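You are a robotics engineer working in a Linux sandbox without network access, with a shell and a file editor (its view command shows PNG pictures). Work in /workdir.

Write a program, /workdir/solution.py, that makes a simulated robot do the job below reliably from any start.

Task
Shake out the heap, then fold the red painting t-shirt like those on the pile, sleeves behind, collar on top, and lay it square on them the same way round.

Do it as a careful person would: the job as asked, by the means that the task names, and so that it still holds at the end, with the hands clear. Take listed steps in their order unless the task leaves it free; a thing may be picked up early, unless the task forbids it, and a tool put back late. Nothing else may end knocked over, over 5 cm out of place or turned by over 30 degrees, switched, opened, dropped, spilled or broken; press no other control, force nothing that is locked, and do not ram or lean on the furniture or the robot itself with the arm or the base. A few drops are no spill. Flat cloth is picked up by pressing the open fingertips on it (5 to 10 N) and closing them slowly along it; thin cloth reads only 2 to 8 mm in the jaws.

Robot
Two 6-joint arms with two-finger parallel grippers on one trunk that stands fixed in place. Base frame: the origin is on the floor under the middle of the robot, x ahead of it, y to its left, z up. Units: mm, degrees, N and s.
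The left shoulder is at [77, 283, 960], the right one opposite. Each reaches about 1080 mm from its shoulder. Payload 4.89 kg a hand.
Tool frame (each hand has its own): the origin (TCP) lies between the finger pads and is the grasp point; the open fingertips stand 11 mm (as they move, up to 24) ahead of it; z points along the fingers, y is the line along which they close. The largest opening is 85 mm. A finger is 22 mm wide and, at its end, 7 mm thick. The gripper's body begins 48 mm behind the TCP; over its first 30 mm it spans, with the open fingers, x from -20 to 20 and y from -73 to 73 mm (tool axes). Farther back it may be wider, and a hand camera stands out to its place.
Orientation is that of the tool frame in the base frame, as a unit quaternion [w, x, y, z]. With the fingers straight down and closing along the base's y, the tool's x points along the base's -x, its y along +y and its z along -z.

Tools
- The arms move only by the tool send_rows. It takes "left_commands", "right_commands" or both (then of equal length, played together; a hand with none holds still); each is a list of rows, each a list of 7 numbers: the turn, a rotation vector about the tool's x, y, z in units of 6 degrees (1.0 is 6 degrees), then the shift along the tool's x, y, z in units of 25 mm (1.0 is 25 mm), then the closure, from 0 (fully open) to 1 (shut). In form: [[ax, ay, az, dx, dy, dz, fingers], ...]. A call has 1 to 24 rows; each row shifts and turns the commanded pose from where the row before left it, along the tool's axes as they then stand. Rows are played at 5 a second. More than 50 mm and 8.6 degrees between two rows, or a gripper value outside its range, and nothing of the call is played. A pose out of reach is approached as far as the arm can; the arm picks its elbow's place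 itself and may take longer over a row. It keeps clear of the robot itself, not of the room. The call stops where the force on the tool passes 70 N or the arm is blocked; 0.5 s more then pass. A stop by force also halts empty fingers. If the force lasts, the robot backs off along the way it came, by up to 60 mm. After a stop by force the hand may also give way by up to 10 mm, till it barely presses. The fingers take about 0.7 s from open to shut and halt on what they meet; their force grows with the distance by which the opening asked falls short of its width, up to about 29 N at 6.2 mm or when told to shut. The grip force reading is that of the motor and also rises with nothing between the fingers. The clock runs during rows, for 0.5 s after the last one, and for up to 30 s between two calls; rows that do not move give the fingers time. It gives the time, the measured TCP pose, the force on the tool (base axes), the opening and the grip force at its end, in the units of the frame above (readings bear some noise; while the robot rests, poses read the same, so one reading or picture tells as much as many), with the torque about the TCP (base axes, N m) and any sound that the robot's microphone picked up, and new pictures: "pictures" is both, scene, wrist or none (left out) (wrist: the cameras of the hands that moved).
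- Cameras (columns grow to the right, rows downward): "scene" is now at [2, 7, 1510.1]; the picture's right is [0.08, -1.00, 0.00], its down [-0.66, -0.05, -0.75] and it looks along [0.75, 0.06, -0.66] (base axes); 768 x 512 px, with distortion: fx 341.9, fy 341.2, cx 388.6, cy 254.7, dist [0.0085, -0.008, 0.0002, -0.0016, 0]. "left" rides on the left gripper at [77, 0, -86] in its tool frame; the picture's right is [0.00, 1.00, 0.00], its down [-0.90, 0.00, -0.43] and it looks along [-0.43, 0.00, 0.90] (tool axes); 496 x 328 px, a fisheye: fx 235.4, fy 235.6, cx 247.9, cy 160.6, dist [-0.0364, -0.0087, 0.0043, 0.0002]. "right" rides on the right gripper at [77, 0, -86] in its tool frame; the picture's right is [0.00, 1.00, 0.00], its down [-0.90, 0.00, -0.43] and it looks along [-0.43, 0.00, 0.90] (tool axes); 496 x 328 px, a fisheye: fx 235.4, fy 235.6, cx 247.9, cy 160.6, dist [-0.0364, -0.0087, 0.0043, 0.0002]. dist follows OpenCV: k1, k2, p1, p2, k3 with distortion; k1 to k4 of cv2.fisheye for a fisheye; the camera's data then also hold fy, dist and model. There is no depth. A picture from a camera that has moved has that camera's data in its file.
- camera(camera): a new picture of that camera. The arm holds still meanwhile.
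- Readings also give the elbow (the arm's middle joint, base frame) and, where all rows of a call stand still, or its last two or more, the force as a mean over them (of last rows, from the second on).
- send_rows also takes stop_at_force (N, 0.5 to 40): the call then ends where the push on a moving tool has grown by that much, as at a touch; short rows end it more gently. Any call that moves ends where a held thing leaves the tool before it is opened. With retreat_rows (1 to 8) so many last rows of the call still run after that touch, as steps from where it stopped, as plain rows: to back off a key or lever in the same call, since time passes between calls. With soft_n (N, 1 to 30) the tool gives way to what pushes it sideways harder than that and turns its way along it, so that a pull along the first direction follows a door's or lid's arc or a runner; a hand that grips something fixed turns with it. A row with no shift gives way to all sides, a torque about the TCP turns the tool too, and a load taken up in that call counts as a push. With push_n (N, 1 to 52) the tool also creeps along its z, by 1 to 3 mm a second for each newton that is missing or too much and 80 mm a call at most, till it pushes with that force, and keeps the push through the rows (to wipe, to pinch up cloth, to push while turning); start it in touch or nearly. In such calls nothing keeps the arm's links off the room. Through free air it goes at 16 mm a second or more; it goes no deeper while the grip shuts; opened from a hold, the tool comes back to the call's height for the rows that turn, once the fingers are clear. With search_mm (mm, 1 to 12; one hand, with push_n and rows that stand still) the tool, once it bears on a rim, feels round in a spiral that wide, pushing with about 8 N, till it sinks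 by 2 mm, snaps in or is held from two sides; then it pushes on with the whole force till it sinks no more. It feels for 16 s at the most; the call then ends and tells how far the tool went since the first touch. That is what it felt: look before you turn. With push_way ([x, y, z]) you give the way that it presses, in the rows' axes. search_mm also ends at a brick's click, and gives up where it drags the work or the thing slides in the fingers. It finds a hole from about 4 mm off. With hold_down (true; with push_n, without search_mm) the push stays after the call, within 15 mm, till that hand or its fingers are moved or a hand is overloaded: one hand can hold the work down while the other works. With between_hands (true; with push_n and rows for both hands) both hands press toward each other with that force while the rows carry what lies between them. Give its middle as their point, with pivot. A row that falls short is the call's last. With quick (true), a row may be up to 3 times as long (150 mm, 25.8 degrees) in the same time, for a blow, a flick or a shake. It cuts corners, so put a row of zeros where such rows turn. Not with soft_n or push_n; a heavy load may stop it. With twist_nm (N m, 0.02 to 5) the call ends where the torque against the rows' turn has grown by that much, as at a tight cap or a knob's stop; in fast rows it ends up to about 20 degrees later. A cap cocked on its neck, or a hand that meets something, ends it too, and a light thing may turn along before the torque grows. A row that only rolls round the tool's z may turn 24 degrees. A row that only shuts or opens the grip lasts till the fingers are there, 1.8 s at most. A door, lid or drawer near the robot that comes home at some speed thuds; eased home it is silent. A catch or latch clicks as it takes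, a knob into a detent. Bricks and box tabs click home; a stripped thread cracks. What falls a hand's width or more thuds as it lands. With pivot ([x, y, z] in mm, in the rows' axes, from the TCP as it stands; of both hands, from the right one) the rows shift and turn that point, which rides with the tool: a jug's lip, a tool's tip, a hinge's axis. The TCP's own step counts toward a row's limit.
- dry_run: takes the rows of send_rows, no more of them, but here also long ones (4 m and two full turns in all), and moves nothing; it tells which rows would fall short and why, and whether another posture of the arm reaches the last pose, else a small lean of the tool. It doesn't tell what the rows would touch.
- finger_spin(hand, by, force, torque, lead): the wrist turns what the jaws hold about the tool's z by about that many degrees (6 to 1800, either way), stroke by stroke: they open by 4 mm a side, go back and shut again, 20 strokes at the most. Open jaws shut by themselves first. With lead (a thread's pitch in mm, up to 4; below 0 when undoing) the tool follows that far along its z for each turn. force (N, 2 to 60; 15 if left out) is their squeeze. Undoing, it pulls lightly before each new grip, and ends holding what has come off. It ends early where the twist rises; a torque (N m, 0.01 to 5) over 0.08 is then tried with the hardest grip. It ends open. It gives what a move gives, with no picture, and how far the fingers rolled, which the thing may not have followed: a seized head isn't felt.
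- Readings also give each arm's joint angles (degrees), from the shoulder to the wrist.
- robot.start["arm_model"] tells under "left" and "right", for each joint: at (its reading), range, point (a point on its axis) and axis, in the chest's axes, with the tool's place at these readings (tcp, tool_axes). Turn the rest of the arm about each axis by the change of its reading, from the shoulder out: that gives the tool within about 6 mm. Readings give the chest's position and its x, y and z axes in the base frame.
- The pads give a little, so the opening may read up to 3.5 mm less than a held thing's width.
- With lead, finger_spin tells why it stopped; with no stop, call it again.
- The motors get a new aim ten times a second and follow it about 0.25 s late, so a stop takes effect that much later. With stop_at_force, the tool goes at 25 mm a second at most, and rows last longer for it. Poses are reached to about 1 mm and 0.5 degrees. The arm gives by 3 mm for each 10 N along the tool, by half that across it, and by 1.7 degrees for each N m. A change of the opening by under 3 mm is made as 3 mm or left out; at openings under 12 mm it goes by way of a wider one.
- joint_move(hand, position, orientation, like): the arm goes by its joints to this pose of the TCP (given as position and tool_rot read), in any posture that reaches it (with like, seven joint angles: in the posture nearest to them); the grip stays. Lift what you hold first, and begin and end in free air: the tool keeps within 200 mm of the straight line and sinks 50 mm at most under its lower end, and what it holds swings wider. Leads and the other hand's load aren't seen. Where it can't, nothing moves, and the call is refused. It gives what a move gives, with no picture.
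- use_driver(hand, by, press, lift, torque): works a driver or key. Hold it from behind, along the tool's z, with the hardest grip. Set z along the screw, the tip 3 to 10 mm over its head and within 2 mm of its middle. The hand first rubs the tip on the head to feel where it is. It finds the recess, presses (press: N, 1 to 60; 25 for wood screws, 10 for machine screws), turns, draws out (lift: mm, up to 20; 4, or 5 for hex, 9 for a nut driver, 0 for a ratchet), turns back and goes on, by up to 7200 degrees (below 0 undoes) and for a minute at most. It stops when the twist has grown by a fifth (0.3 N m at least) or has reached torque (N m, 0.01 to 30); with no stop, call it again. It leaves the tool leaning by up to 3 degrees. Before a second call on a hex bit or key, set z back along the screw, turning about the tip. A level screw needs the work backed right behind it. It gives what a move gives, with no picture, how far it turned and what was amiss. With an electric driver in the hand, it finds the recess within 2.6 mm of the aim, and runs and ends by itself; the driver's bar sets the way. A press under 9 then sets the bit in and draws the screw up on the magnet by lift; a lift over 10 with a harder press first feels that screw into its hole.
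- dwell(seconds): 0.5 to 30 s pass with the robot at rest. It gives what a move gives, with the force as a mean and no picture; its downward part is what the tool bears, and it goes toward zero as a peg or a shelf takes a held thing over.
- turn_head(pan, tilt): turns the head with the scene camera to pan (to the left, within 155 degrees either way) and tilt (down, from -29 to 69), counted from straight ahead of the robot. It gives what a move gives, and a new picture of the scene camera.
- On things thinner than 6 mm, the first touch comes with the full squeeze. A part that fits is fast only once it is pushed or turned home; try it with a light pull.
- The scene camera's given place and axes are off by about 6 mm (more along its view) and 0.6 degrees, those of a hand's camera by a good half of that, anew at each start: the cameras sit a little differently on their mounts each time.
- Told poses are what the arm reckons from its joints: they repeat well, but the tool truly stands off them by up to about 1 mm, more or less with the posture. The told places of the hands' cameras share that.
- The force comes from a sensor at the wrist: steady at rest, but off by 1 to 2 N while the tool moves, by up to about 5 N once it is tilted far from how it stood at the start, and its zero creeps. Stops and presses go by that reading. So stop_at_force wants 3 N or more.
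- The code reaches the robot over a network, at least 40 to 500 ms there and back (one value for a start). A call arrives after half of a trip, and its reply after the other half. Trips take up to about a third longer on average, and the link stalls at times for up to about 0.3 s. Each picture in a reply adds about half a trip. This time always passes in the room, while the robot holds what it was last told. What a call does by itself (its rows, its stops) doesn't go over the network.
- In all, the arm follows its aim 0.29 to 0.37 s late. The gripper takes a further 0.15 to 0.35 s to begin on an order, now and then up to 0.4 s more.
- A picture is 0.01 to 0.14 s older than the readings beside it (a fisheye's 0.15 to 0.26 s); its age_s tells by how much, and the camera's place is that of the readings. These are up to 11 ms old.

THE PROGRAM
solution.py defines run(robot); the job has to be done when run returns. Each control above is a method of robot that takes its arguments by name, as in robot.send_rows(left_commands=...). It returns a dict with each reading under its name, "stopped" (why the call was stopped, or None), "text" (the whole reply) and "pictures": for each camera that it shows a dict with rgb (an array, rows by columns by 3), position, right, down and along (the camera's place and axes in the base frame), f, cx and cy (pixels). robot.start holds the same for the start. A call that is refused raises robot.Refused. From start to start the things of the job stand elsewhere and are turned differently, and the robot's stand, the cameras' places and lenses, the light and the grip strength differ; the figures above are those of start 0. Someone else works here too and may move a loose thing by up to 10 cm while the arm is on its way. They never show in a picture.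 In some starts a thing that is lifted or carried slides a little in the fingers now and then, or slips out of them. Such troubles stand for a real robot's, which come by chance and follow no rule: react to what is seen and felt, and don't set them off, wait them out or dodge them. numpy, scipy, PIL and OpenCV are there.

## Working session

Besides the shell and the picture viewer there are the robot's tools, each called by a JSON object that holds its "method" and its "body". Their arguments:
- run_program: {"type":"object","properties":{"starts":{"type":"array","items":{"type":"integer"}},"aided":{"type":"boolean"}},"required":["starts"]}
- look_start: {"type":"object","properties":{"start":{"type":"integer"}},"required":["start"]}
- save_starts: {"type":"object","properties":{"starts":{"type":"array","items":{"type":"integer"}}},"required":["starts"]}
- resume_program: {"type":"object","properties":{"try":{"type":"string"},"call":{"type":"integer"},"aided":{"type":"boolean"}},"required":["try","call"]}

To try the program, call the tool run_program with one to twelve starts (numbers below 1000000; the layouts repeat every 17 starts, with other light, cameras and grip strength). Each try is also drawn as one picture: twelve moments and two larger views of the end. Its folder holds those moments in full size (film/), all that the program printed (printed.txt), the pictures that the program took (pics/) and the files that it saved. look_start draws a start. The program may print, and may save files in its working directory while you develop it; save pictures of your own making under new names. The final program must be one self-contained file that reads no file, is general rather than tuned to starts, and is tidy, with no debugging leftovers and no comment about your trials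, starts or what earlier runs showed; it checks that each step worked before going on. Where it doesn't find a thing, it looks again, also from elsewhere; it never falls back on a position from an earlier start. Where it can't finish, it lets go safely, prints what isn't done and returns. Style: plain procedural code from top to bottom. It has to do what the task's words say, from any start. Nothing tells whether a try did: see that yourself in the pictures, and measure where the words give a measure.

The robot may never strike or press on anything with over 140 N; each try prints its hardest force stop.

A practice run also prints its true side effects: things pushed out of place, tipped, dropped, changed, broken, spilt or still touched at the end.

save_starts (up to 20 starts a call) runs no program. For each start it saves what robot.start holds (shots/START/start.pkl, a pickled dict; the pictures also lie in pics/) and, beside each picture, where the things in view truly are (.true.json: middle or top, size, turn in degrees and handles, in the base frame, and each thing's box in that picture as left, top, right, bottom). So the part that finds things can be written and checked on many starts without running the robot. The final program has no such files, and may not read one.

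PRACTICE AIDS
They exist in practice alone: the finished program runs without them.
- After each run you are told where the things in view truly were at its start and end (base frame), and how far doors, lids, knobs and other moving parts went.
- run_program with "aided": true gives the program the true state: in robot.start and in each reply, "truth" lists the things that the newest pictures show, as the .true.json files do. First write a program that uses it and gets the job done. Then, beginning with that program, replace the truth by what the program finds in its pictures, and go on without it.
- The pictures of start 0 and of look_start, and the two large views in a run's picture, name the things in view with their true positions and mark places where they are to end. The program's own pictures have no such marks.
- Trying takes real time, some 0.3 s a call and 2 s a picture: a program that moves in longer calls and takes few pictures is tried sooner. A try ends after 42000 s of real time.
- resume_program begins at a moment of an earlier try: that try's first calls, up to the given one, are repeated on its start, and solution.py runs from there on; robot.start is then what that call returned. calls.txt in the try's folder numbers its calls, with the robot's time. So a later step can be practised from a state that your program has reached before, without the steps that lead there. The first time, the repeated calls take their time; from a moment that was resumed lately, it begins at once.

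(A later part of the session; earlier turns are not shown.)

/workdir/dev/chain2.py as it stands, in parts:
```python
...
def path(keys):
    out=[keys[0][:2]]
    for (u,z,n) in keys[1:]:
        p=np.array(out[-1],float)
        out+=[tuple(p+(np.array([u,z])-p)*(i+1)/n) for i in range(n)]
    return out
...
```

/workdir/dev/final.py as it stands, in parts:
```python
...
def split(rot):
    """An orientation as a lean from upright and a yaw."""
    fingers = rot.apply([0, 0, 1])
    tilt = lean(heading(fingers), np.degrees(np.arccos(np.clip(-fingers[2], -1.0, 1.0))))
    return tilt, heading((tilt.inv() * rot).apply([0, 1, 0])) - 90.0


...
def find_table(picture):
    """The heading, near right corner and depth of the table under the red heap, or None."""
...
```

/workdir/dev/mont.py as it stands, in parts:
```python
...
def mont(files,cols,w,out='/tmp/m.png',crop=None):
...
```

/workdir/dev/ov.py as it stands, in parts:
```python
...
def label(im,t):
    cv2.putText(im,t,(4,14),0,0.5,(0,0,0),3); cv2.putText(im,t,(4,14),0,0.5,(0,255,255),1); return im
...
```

View /tmp/m.png

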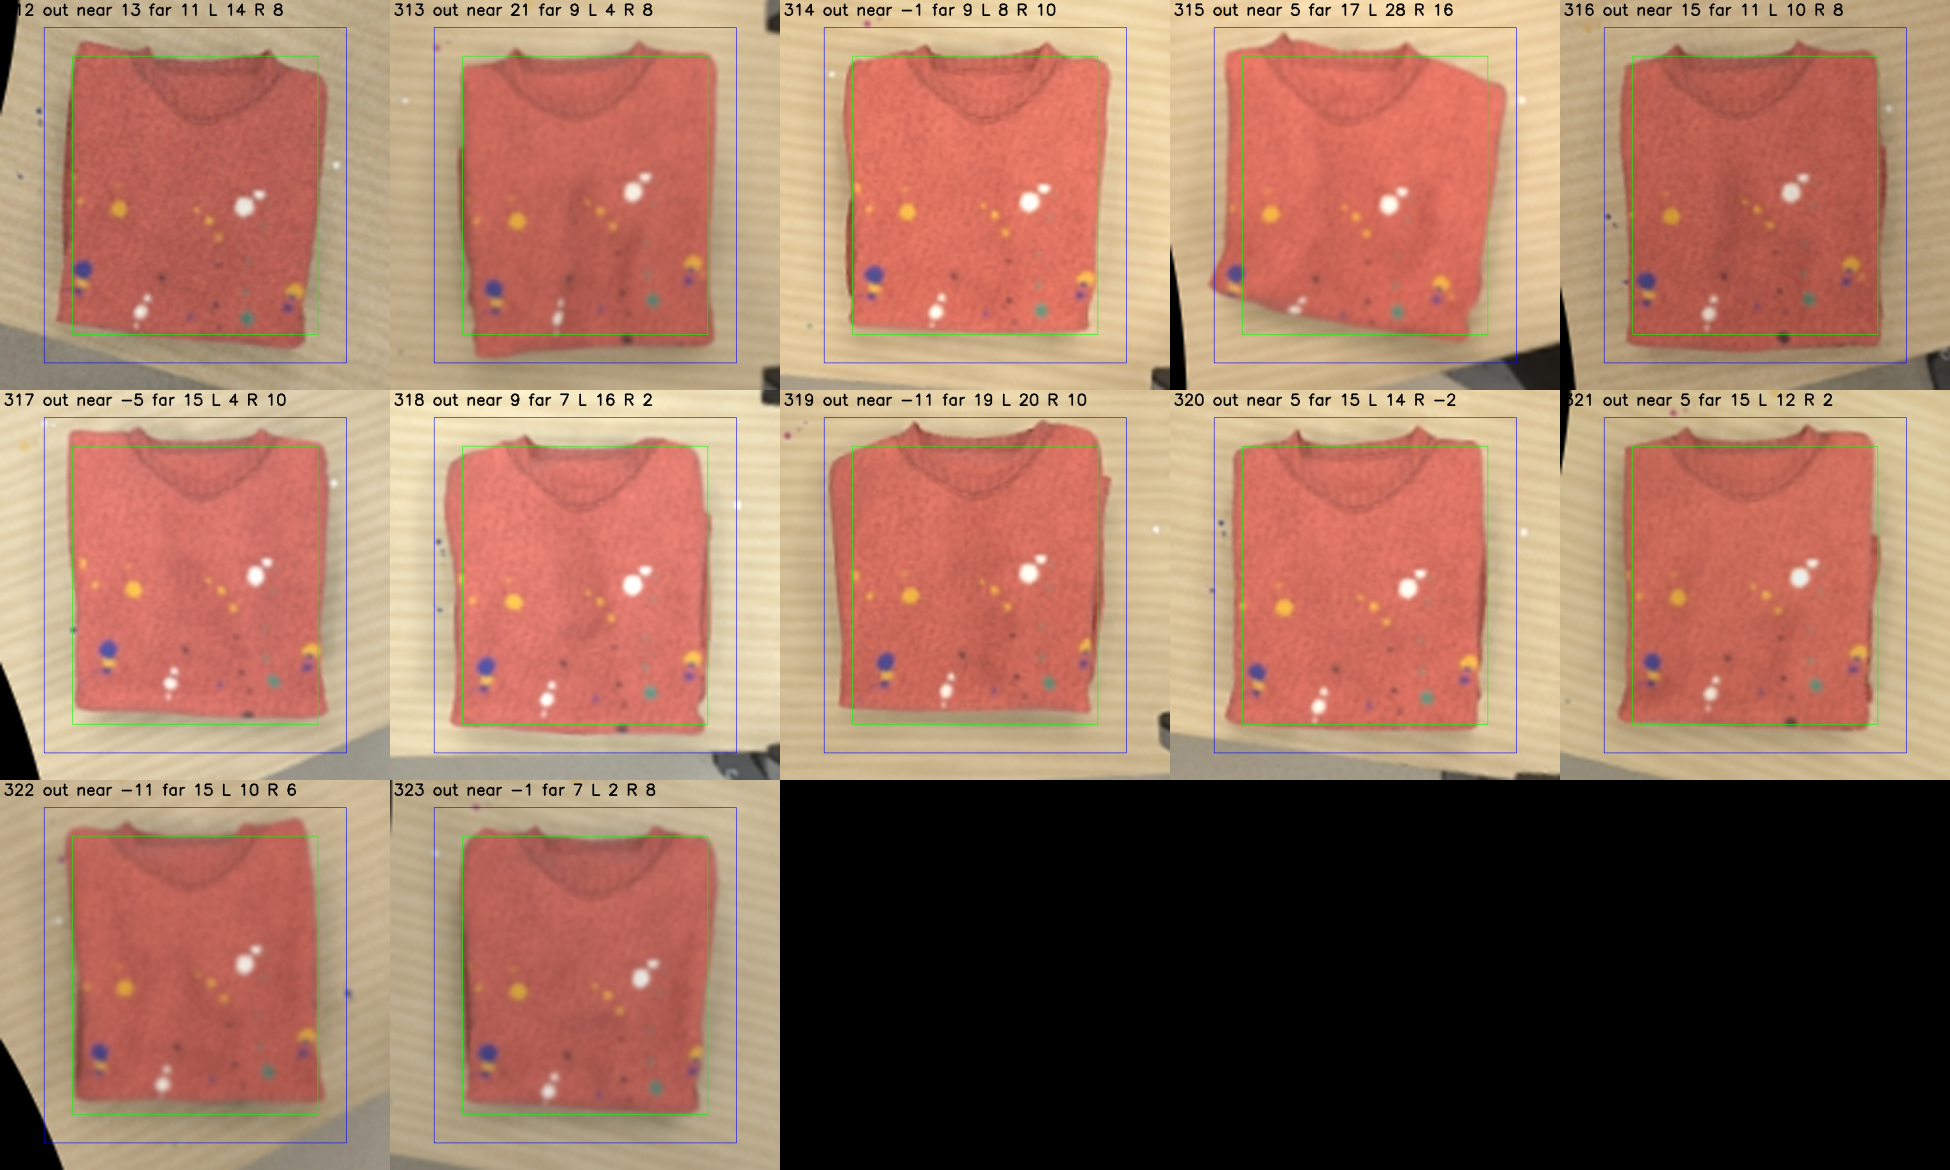

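```bash
cd /workdir/dev; cat > pv.py <<'E'
# pv.py RUN cols width level box idx,idx,... starts : top views from the pictures of runs without logs (idx counts picture moments, negative from the end)
import sys,json,glob,cv2,numpy as np,mont,ov
sys.path.insert(0,'/workdir'); import solution as M
def load(f):
    p=json.load(open(f)); p['rgb']=cv2.imread(f[:-4]+'png')[:,:,::-1].copy(); p.setdefault('f',p.get('fx'))
    for k in ('position','right','down','along'): p[k]=np.array(p[k],float)
    return p
def moments(run,s):
    d={}
    for f in sorted(glob.glob(f'/workdir/runs/{run}_start{s}/pics/*.json')):
        n,c=f.split('/')[-1][:-5].split('_')[:2]
        if '.' not in c: d.setdefault(int(n),{})[c]=f
    return [d[k] for k in sorted(d)]
def frame(ms):
    for m in ms:
        if 'scene' in m:
            t=M.find_table(load(m['scene']))
            if t: return t[0],np.array([*t[1][:2],738.]),t[2]
if __name__=='__main__':
    run,cols,w,level,box,idx=sys.argv[1:7]; box=[int(v) for v in box.split(',')]; ims=[]
    for s in sys.argv[7:]:
        ms=moments(run,s); fr=frame(ms); print(s,len(ms))
        for i in idx.split(','):
            r=dict(frame=fr,pictures={c:load(f) for c,f in ms[int(i)].items()})
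            im=ov.top(r,float(level),None,box)
            im=cv2.resize(im[:,:,::-1],(int(w),int(int(w)*im.shape[0]/im.shape[1])),interpolation=cv2.INTER_AREA); ims.append(ov.label(im,f'{s} {i}'))
    mont.mont(ims,int(cols),int(w))
E
ls ../runs/024_start315/pics | grep png | tr '\n' ' '; python3 pv.py 024 5 380 8 40,720,-40,640 -16,-14,-12,-10,-8,-6,-4,-3,-2,-1 315
```

```text
000_left.png 000_right.png 000_scene.png 001_scene.png 003_left.png 003_right.png 010_left.png 010_right.png 012_left.png 012_right.png 013_left.png 013_right.png 025_left.png 025_right.png 026_left.png 026_right.png 035_left.png 035_right.png 036_left.png 036_right.png 045_left.png 045_right.png 046_left.png 046_right.png 056_left.png 056_right.png 058_left.png 058_right.png 064_left.png 064_right.png 066_left.png 066_right.png 072_left.png 072_right.png 074_left.png 074_right.png 080_left.png 080_right.png 081_left.png 081_right.png 088_left.png 088_right.png 089_left.png 089_right.png 095_left.png 095_right.png 097_left.png 097_right.png 100_left.png 100_right.png 102_left.png 102_right.png 109_left.png 109_right.png 114_left.png 114_right.png 315 28
```

View /tmp/m.png

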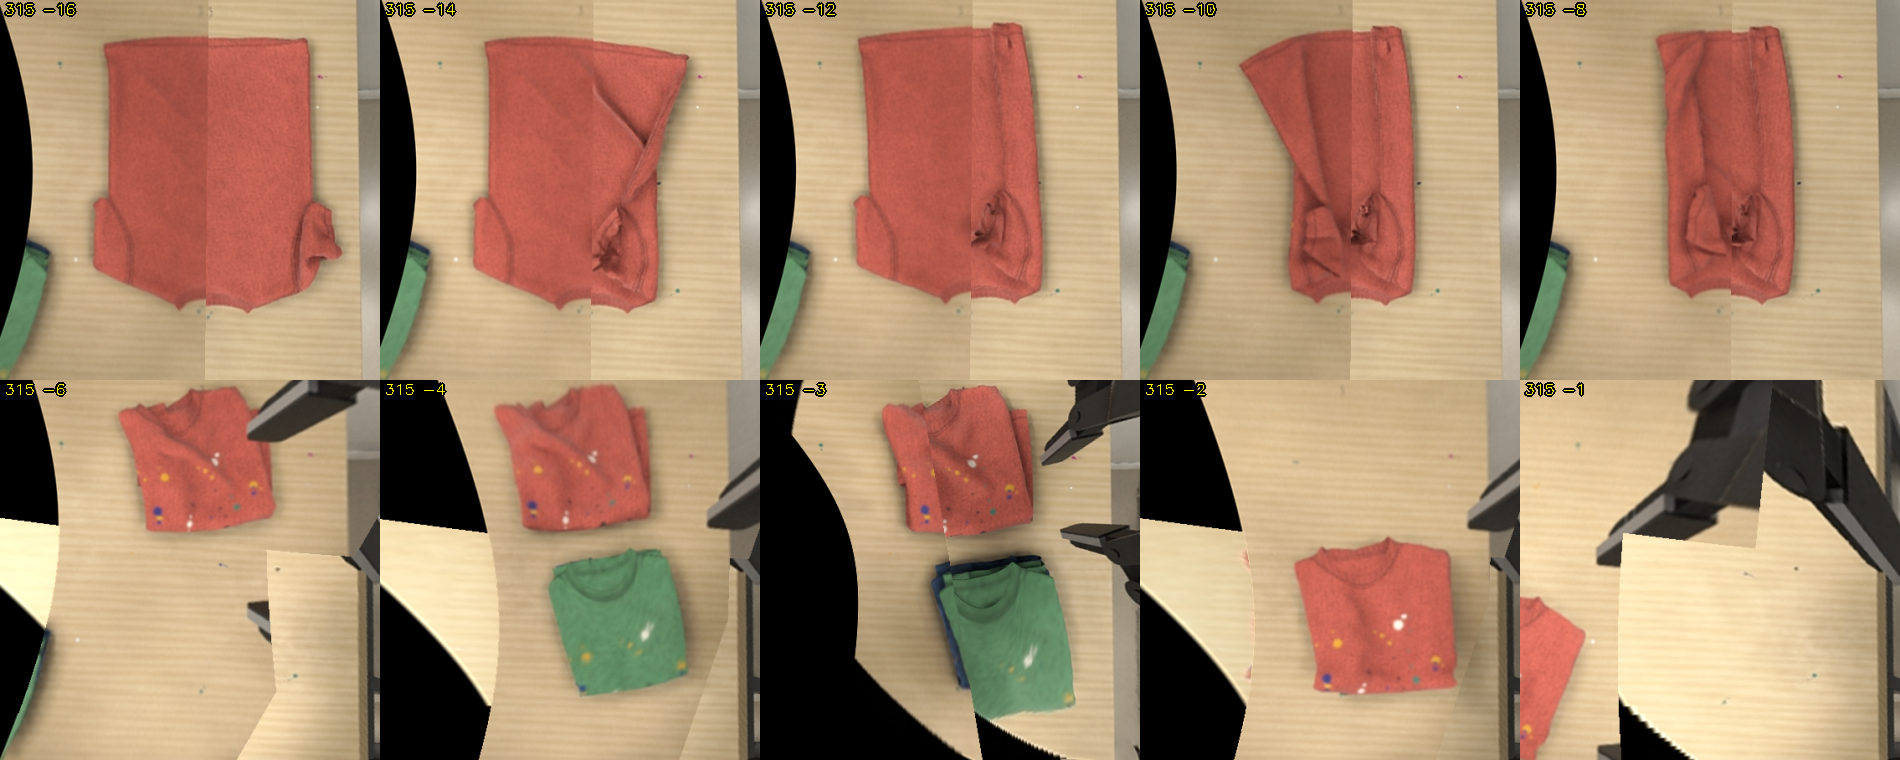

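```bash
cd /workdir; ls; ls dev; cmp solution.py dev/sol_023.py && echo same; wc -l solution.py
```

```text
__pycache__
dev
pics
runs
shots
solution.py
start0
a_base.py
a_base_008.py
a_base_011.py
a_base_012.py
a_base_013.py
a_base_020.py
b_see.py
b_see_008.py
b_see_011.py
b_see_012.py
b_see_013.py
b_see_020.py
c_steps.py
c_steps_008.py
c_steps_011.py
c_steps_012.py
c_steps_013.py
c_steps_020.py
c_steps_021.py
cam.py
chain.py
chain2.py
e1.py
e2.py
e2b.py
e3.py
e4.py
e5.py
fake.py
fin.py
final.py
final_before_wrap.py
flings.pkl
flings.py
fv.py
kin.py
kv.py
lib0.py
lib1.py
mk.sh
mont.py
ov.py
pv.py
slow.py
sol_020.py
sol_023.py
strip.py
t_141.py
t_arms.py
t_cast.py
t_col.py
t_e3.py
t_h.py
t_kin.py
t_mis.py
t_near.py
t_p.py
t_p2.py
t_place2.py
t_push.py
t_rect.py
t_see.py
t_shelf.py
t_side.py
t_tab.py
t_tab2.py
t_tab3.py
tips.py
v.py
v_011.py
v_012.py
v_013.py
vis.py
wrap.py
wrap2.py
x1.py
z_dev.py
z_dev_011.py
z_dev_012.py
z_dev_013.py
same
1367 solution.py
```

```bash
cd /workdir; sed -n 1,460p solution.py
```

```text
"""Shake out the red t-shirt, fold it like those on the pile and lay it on them.

Plans are made in the table's frame: the origin is the near right corner of its
top, x runs to the wall, y to the left and z up. Millimetres and degrees.
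"""
import cv2
import numpy as np
from scipy.spatial.transform import Rotation, Slerp

HANDS = ('left', 'right')
SIDE = {'left': 1, 'right': -1}
UP = np.array([0.0, 0.0, 1.0])
USUAL_TABLE_HEIGHT = 740.0      # first guess; the top is then felt with a finger
SHELF = (455.0, -15.0, 612.0)   # the arms keep out of the room beyond, left of and above this
PINCH_LIFT = (1.25, 1.25, 1.25, 7.5, 12.5)   # how a hand rises, row by row, as it shuts on cloth
REACH = 1040.0                  # how far from its base an arm can pinch cloth
STROKE = 28.0                   # how far the fingers stroke an edge that they have laid down
HEM = 350.0                     # about the width and the length of the t-shirt when it lies flat
BACK = 475.0
ATTEMPTS = 4
CELL = 2.0                      # size of a cell in views from above
GRID_X = np.arange(-130.0, 800.0, CELL)
GRID_Y = np.arange(-160.0, 1300.0, CELL)

S = {}                          # the robot, its newest readings, the table's frame


class Trouble(Exception):
    """A step did not work."""


# ---------------------------------------------------------------- geometry

def way(angle):
    return np.array([np.cos(np.radians(angle)), np.sin(np.radians(angle)), 0.0])


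def heading(vector):
    return float(np.degrees(np.arctan2(vector[1], vector[0])))


def wrap(angle):
    return (angle + 180.0) % 360.0 - 180.0


def length(vector):
    return float(np.linalg.norm(vector))


def unit(vector):
    return vector / (length(vector) + 1e-9)


def at(point, z):
    return np.array([point[0], point[1], z], float)


def down(yaw):
    """Fingers straight down, closing along yaw + 90, the camera facing along yaw."""
    return Rotation.from_euler('yz', [180.0, yaw], degrees=True)


def lean(toward, angle):
    """The turn that swings downward fingers toward a heading."""
    return Rotation.from_rotvec(way(toward - 90.0) * np.radians(angle))


def spin(angle):
    return Rotation.from_euler('z', angle, degrees=True)


def set_frame(angle, origin, depth):
    S.update(heading=angle, turn=spin(-angle), origin=np.array(origin, float), wall=depth)
    S['base'] = {hand: in_frame([60.0, 420.0 * SIDE[hand], 960.0]) for hand in HANDS}


def in_frame(point):
    return S['turn'].apply(np.asarray(point, float) - S['origin'])


# ---------------------------------------------------------------- the arms

def pose(hand):
    w, x, y, z = S['now'][hand + '_tool_rot']
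    return in_frame(S['now'][hand + '_position']), S['turn'] * Rotation.from_quat([x, y, z, w])


def split(rot):
    """An orientation as a lean from upright and a yaw."""
    fingers = rot.apply([0, 0, 1])
    tilt = lean(heading(fingers), np.degrees(np.arccos(np.clip(-fingers[2], -1.0, 1.0))))
    return tilt, heading((tilt.inv() * rot).apply([0, 1, 0])) - 90.0


def yaw_of(hand):
    return split(pose(hand)[1])[1]


def easy_yaw(hand, point):
    """The yaw at which the wrist is in the middle of its range."""
    return bearing(hand, point) + SIDE[hand] * np.degrees(np.arcsin(134.0 / max(distance(hand, point), 200.0)))


def bearing(hand, point):
    return heading(point - S['base'][hand])


def distance(hand, point):
    return length((point - S['base'][hand])[:2])


def finger_length(gap):
    """How far the fingertips stand ahead of the TCP at this opening."""
    return 11.0 + 0.935 * (np.sqrt(57.15 ** 2 - (gap / 2 - 4.9) ** 2) - 43.0)


def arm_balls(hand, point, rot):
    """Balls (x, y, z, radius) that hold the arm in this pose; None if it is out of reach."""
    base, axes = S['base'][hand], rot.as_matrix()
    wrist = point - 242.0 * axes[:, 2] - base
    out = np.hypot(wrist[0], wrist[1])
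    if out < 150.0:
        return None
    ahead = way(heading(wrist) + SIDE[hand] * np.degrees(np.arcsin(134.0 / out)))
    across = np.array([-ahead[1], ahead[0], 0.0])
    knuckle = wrist - 100.0 * unit(np.cross(axes[:, 2], across))
    r, z = knuckle @ ahead, knuckle[2]
    bend = (r * r + z * z - 425.0 ** 2 - 392.0 ** 2) / (2 * 425.0 * 392.0)
    if bend > np.cos(np.radians(20.0)):
        return None
    rise = np.arctan2(r, z) - np.arctan2(392.0 * np.sqrt(max(1 - bend ** 2, 0.0)), 425.0 + 392.0 * bend)
    elbow = 425.0 * (ahead * np.sin(rise) + UP * np.cos(rise))
    end = ahead * r + UP * z
    tool = point - base
    balls = [(elbow, 70), (elbow - SIDE[hand] * 138.0 * across, 75), (elbow * 0.67 + end * 0.33, 50),
             (elbow * 0.33 + end * 0.67, 50), (end, 65), (knuckle, 65), (wrist, 68),
             (tool - 165.0 * axes[:, 2], 45), (tool - 90.0 * axes[:, 2], 55), (tool + axes @ [77, 0, -100], 35)]
    return np.array([[*(base + centre), radius] for centre, radius in balls])


def lean_to_reach(hand, point, rot):
    for angle in range(0, 75, 3):
        if arm_balls(hand, point, lean(bearing(hand, point), angle) * rot) is not None:
            return angle
    raise Trouble('a place is out of reach of the %s arm' % hand)


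def kept_clear(hand, point, rot):
    """The nearest place to this one at which the arm stays off the robot, the shelf and the wall."""
    wrist = point - rot.apply([0, 0, 242.0])
    point = point + way(bearing(hand, wrist)) * max((282.0 if point[2] < 100.0 else 250.0) - distance(hand, wrist), 0.0)
    for _ in range(40):
        balls = arm_balls(hand, point, rot)
        if balls is None:
            break
        inside = balls[:, :3] - SHELF
        room = np.linalg.norm(np.minimum(inside, 0.0), axis=1) - balls[:, 3]
        worst = np.argmin(room)
        if np.max(balls[:, 0] + balls[:, 3]) > S['wall'] - 10.0:
            point = point - [8.0, 0.0, 0.0]
        elif room[worst] < 8.0:
            point = point - ([8.0, 0.0, 0.0] if inside[worst, 0] < inside[worst, 2] else [0.0, 0.0, 8.0])
        else:
            break
    return point


def handy_yaw(hand, point, closing):
    """Of the yaws that close along this heading, the one that suits the wrist best."""
    middle = easy_yaw(hand, point)
    now = middle + wrap(yaw_of(hand) - middle)
    yaws = [middle + wrap(closing + side - middle) for side in (90.0, -90.0)]
    return min(yaws, key=lambda yaw: abs(yaw - now) + 0.3 * abs(yaw - middle) + 999 * (abs(yaw - middle) > 120))


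def call(control, **arguments):
    try:
        reply = getattr(S['robot'], control)(**arguments)
    except S['robot'].Refused as refusal:
        S['now'].update(S['robot'].dwell(seconds=0.5))
        raise Trouble('the robot refused a move: %s' % refusal)
    S['now'].update(reply)
    return reply


def between(hand, first, second, count):
    """Evenly spaced poses after the first up to the second; the wrist turns within its range."""
    (tilt, yaw), (last_tilt, last_yaw) = split(first[1]), split(second[1])
    easy, last_easy = easy_yaw(hand, first[0]), easy_yaw(hand, second[0])
    turn = wrap(last_yaw - last_easy) - wrap(yaw - easy) + wrap(last_easy - easy)
    tilts = Slerp([0, 1], Rotation.concatenate([tilt, last_tilt]))
    return [(first[0] + (second[0] - first[0]) * t, tilts(t) * down(yaw + turn * t), second[2])
            for t in np.arange(1, count + 1) / count]


def rows_needed(hand, first, second, step, turn):
    third = between(hand, first, second, 3)[0][1]
    return int(np.ceil(max(length(second[0] - first[0]) / step,
                           3 * np.degrees((first[1].inv() * third).magnitude()) / turn, 1e-3)))


def commanded(hand):
    return (*pose(hand), S['closure'][hand])


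def move(*legs, **options):
    """Play legs like dict(left=(point, rot, closure), right=..., step=mm a row, rows=at least).

    What a leg leaves out stays as it is. A tool leans outward where its arm would fall short.
    """
    hands = [hand for hand in HANDS if any(hand in leg for leg in legs)]
    paths = {hand: [commanded(hand)] for hand in hands}
    for leg in legs:
        goals = {}
        for hand in hands:
            given = tuple(leg.get(hand, ())) + (None,) * 3
            goals[hand] = tuple(old if new is None else new for old, new in zip(paths[hand][-1], given))
        step = leg.get('step', 45.0)
        turn = leg.get('turn', np.clip(step / 5.0, 8.0, 24.0))
        count = max([leg.get('rows', 1)]
                    + [rows_needed(hand, paths[hand][-1], goals[hand], step, turn) for hand in hands])
        for hand in hands:
            paths[hand] += between(hand, paths[hand][-1], goals[hand], count)
    for hand, path in paths.items():
        need = np.array([lean_to_reach(hand, point, rot) for point, rot, _ in path[1:]])
        index = np.arange(len(need))
        need = np.max(need - 6 * abs(index[:, None] - index), axis=1)
        for i, (point, rot, closure) in enumerate(path[1:]):
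            rot = lean(bearing(hand, point), need[i]) * rot
            path[i + 1] = (kept_clear(hand, point, rot), rot, closure)
    return play(paths, **options)


def send(rows, pictures='none', **options):
    """Send rows of (turn in degrees, shift in mm, closure), both in the axes of each hand's tool."""
    commands = {hand + '_commands': [[*map(float, turn / 6.0), *map(float, shift / 25.0), float(closure)]
                                     for turn, shift, closure in each] for hand, each in rows.items()}
    if any(length(turn) > 8.5 or length(shift) > 49.7 for each in rows.values() for turn, shift, _ in each):
        options['quick'] = True
    for hand, each in rows.items():
        S['closure'][hand] = each[-1][2]
    reply = call('send_rows', pictures=pictures, **commands, **options)
    if reply['stopped'] and 'stop_at_force' not in options:
        raise Trouble('a move was stopped: %s' % reply['stopped'])
    return reply


def play(paths, pictures='none', **options):
    """Send the paths in short calls; the last 14 rows go in one, so that a swing keeps its timing."""
    steps = {hand: path[:1] for hand, path in paths.items()}
    for i in range(1, len(next(iter(paths.values())))):
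        count = max(rows_needed(hand, path[i - 1], path[i], 149.0, 25.3) for hand, path in paths.items())
        for hand, path in paths.items():
            steps[hand] += between(hand, path[i - 1], path[i], count)
    total = len(next(iter(steps.values())))
    first = 1
    for last in sorted(range(total, 1, -14)):
        rows = {}
        for hand in steps:
            poses = [commanded(hand)] + steps[hand][first:last]
            rows[hand] = [(np.degrees((old[1].inv() * new[1]).as_rotvec()), old[1].inv().apply(new[0] - old[0]), new[2])
                          for old, new in zip(poses, poses[1:])]
        reply = send(rows, pictures if last == total else 'none', **options)
        if reply['stopped']:
            break
        if any(length(pose(hand)[0] - steps[hand][last - 1][0]) > 20.0 for hand in steps):
            raise Trouble('an arm fell short')
        first = last
    return reply


def closure_for(gap):
    return 1.0 - gap / 85.0


def parked():
    """A place for the right hand beside the table, out of the left arm's way."""
    base = S['base']['right']
    y = min(base[1], -230.0)
    point = np.array([base[0] + np.sqrt(max(420.0 ** 2 - (y - base[1]) ** 2, 0.0)), y, 270.0])
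    return point, down(bearing('right', point) + 30.0), 0.0


def looking(hand, point, height, tilt=12.0):
    """The pose in which the hand's camera is over this point, as far as the arm reaches upright."""
    rot = lean(90.0 * SIDE[hand], tilt) * down(-90.0 * SIDE[hand])
    place = at(point, height) - rot.apply([77, 0, -86])
    outward = way(bearing(hand, place))
    place += outward * max(330.0 - distance(hand, place), 0.0)
    while arm_balls(hand, place, rot) is None and distance(hand, place) > 500.0:
        place -= outward * 10.0
    return place, rot, 0.0


def feel_height(point, guess):
    """The height of what lies at this point, felt with the left hand."""
    rot = down(-90.0)
    move(dict(left=(at(point, guess + 150.0), rot, closure_for(20.0)), step=110),
         dict(left=(at(point, guess + 55.0),), step=40))
    reply = move(dict(left=(at(point, guess - 12.0),), step=2.5), stop_at_force=4.0)
    if not reply['stopped']:
        raise Trouble('felt nothing under the hand')
    return pose('left')[0][2] - finger_length(20.0)


# ---------------------------------------------------------------- seeing

def tints(rgb):
    """Redness, yellowness and brightness, as logarithms so that shade changes them little."""
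    logs = np.log(cv2.GaussianBlur(rgb.astype(np.float32), (0, 0), 0.7) + 6.0)
    return logs[..., 0] - logs[..., 1], logs[..., 1] - logs[..., 2], logs[..., 1]


def is_red(rgb):
    """Where a picture shows red. A colour cast shifts redness and yellowness alike, and shows on plain things."""
    red, yellow, _ = tints(rgb)
    lit = rgb[..., 0] > 25
    plain = lit & (abs(red - yellow + 0.1) < 0.2)
    cast = np.median(red[plain]) if plain.any() else 0.0
    return lit & (red - cast > 0.17) & (red - yellow > 0.22)


def disc(radius):
    size = 2 * int(round(radius / CELL)) + 1
    return cv2.getStructuringElement(cv2.MORPH_ELLIPSE, (size, size))


def morph(mask, operation, radius):
    return cv2.morphologyEx(mask.astype(np.uint8), operation, disc(radius)) > 0


def largest(mask):
    """The largest patch of the mask, with its holes filled."""
    outlines = cv2.findContours(mask.astype(np.uint8), cv2.RETR_EXTERNAL, cv2.CHAIN_APPROX_NONE)[0]
    patch = np.zeros(mask.shape, np.uint8)
    if outlines:
        cv2.drawContours(patch, [max(outlines, key=cv2.contourArea)], -1, 1, -1)
    return patch > 0


def points(mask):
    return np.stack([GRID_X[rows], GRID_Y[columns], np.zeros(len(rows))], axis=1)


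def from_above(picture, level):
    """The picture redrawn on the table's grid, true for things at this height; black where unseen."""
    axes = S['turn'].apply(np.array([picture['right'], picture['down'], picture['along']], float))
    camera = in_frame(picture['position'])
    dx, dy = (GRID_X - camera[0]).astype(np.float32)[:, None], (GRID_Y - camera[1]).astype(np.float32)
    x, y, z = [dx * float(axis[0]) + dy * float(axis[1]) + float((level - camera[2]) * axis[2]) for axis in axes]
    k = [float(value) for value in picture['dist']]
    if picture['model'] == 'fisheye':
        r = np.hypot(x, y) + 1e-6
        t = np.arctan2(r, z)
        t2 = t * t
        scale = t * (1 + t2 * (k[0] + t2 * (k[1] + t2 * (k[2] + t2 * k[3])))) / r
        u, v, seen = x * scale, y * scale, t < 1.05
    else:
        a, b = x / np.maximum(z, 1.0), y / np.maximum(z, 1.0)
        r2 = np.minimum(a * a + b * b, 3.0)
        scale = 1 + r2 * (k[0] + r2 * (k[1] + r2 * k[4]))
        u = a * scale + 2 * k[2] * a * b + k[3] * (r2 + 2 * a * a)
        v = b * scale + k[2] * (r2 + 2 * b * b) + 2 * k[3] * a * b
        seen = r2 < 3.0
    columns = np.where(seen, picture['f'] * u + picture['cx'], -9).astype(np.float32)
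    rows = np.where(seen, picture['fy'] * v + picture['cy'], -9).astype(np.float32)
    return cv2.remap(picture['rgb'], columns, rows, cv2.INTER_LINEAR)


def find_cloth(pictures, level=4.0):
    """The cells that the red shirt covers in any of these pictures."""
    red = np.any([is_red(from_above(picture, level)) for picture in pictures], axis=0)
    cloth = largest(morph(red, cv2.MORPH_CLOSE, 4.0))
    if cloth.sum() * CELL ** 2 < 3000.0:
        raise Trouble('the red shirt is not in view')
    S['shirt'] = points(cloth).mean(axis=0)
    return cloth


def rim_on_table(picture, patch):
    """The outline of this patch of the scene picture, cast onto the table's height."""
    pixels = np.concatenate(cv2.findContours(patch, cv2.RETR_EXTERNAL, cv2.CHAIN_APPROX_NONE)[0]).astype(float)
    lens = np.array([[picture['f'], 0, picture['cx']], [0, picture['fy'], picture['cy']], [0, 0, 1]])
    flat = cv2.undistortPoints(pixels, lens, np.asarray(picture['dist'], float))[:, 0]
    rays = flat[:, :1] * picture['right'] + flat[:, 1:] * picture['down'] + picture['along']
    return picture['position'] + rays * (USUAL_TABLE_HEIGHT - picture['position'][2]) / rays[:, 2:]


def densest(values, width):
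    """The largest group of these values that lie within this width."""
    values = np.append(np.sort(values), np.inf)
    ends = np.searchsorted(values, values + width)
    first = np.argmax(ends - np.arange(len(values)))
    return values[first:ends[first]]


def find_table(picture):
    """The heading, near right corner and depth of the table under the red heap, or None."""
    heap = largest(is_red(picture['rgb'])).astype(np.uint8)
    if heap.sum() < 300:
        return None
    red, yellow, light = tints(cv2.GaussianBlur(picture['rgb'], (0, 0), 1.2))
    ring = cv2.dilate(heap, np.ones((61, 61), np.uint8)) > cv2.dilate(heap, np.ones((21, 21), np.uint8))
    ring &= yellow >= np.median(yellow[ring])
    red, yellow, shade = [each - np.median(each[ring]) for each in (red, yellow, light)]
    top = (abs(red) < 0.07) & (yellow > -0.11) & (yellow < 0.15) & (shade > -0.6)
    top &= np.hypot(*np.gradient(cv2.GaussianBlur(light, (0, 0), 1.0))) < 0.016
    top = cv2.morphologyEx(top.astype(np.uint8), cv2.MORPH_OPEN, np.ones((5, 5), np.uint8))
    count, patches = cv2.connectedComponents(top)
    by_heap = np.bincount(patches[ring], minlength=count) > 0.05 * ring.sum()
    top = cv2.dilate((by_heap[patches] & (patches > 0)).astype(np.uint8), np.ones((7, 7), np.uint8))
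    if top.sum() < 6000:
        return None
    rim, heap = rim_on_table(picture, top), rim_on_table(picture, heap).mean(axis=0)
    rim = rim[np.linalg.norm(rim - heap, axis=1) < 900.0] - heap
    fits = []
    for angle in np.arange(-70.0, 15.0, 0.25):
        x, y = rim @ way(angle), rim @ way(angle + 90.0)
        edges = densest(x[x < 0.0], 10.0), densest(x[x > 0.0], 16.0), densest(y[y < 0.0], 10.0)
        fits.append((sum(map(len, edges)), angle, edges))
    _, angle, edges = max(fits, key=lambda fit: fit[0])
    if min(map(len, edges)) < 25:
        return None
    near, far, right = map(np.median, edges)
    if not 600.0 < far - near < 1000.0:
        return None
    return angle, heap + way(angle) * near + way(angle + 90.0) * right, far - near


def rectangle(cells):
    """The middle, heading, length and width of the rectangle that fits these cells best."""
    angle = float(np.degrees(np.angle(-np.sum(((cells - cells.mean(axis=0)) @ [1, 1j, 0]) ** 4)))) / 4
    x, y = [np.percentile(cells @ way(angle + turn), [0.4, 99.6]) for turn in (0.0, 90.0)]
    return way(angle) * x.mean() + way(angle + 90.0) * y.mean(), angle, np.ptp(x) + CELL, np.ptp(y) + CELL


def find_pile(picture, level):
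    """The pile's top shirt: middle, heading of the collar (and if that shows clearly), length and width; or None."""
    view = from_above(picture, level)
    red, yellow, light = tints(view)
    seen = on_table(morph(view.max(axis=2) > 20, cv2.MORPH_ERODE, 4.0))
    if seen.sum() < 9000:
        return None
    dyed = seen & (abs(red - yellow - np.median((red - yellow)[seen])) > 0.3) & ~is_red(view)
    pile = largest(morph(dyed, cv2.MORPH_OPEN, 10.0))
    if pile.sum() * CELL ** 2 < 20000.0:
        return None
    tint = np.median(red[pile]), np.median(yellow[pile])
    alike = (view.max(axis=2) > 20) & (np.hypot(red - tint[0], yellow - tint[1]) < 0.25)
    alike &= morph(pile, cv2.MORPH_DILATE, 90.0)
    top = largest(morph(morph(alike, cv2.MORPH_CLOSE, 6.0), cv2.MORPH_OPEN, 6.0))
    middle, angle, along, across = rectangle(points(top))
    inner = morph(top, cv2.MORPH_ERODE, 12.0) & morph(alike, cv2.MORPH_ERODE, 6.0)
    seams = cv2.morphologyEx(cv2.GaussianBlur(light, (0, 0), 1.5), cv2.MORPH_BLACKHAT, disc(16.0))[inner]
    cells = points(inner) - middle
    ends = []
    for turn in (0.0, 90.0, 180.0, 270.0):
        size = (along, across) if turn % 180.0 == 0 else (across, along)
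        neck = (cells @ way(angle + turn) > size[0] / 2 - 85.0) & (abs(cells @ way(angle + turn + 90.0)) < 70.0)
```

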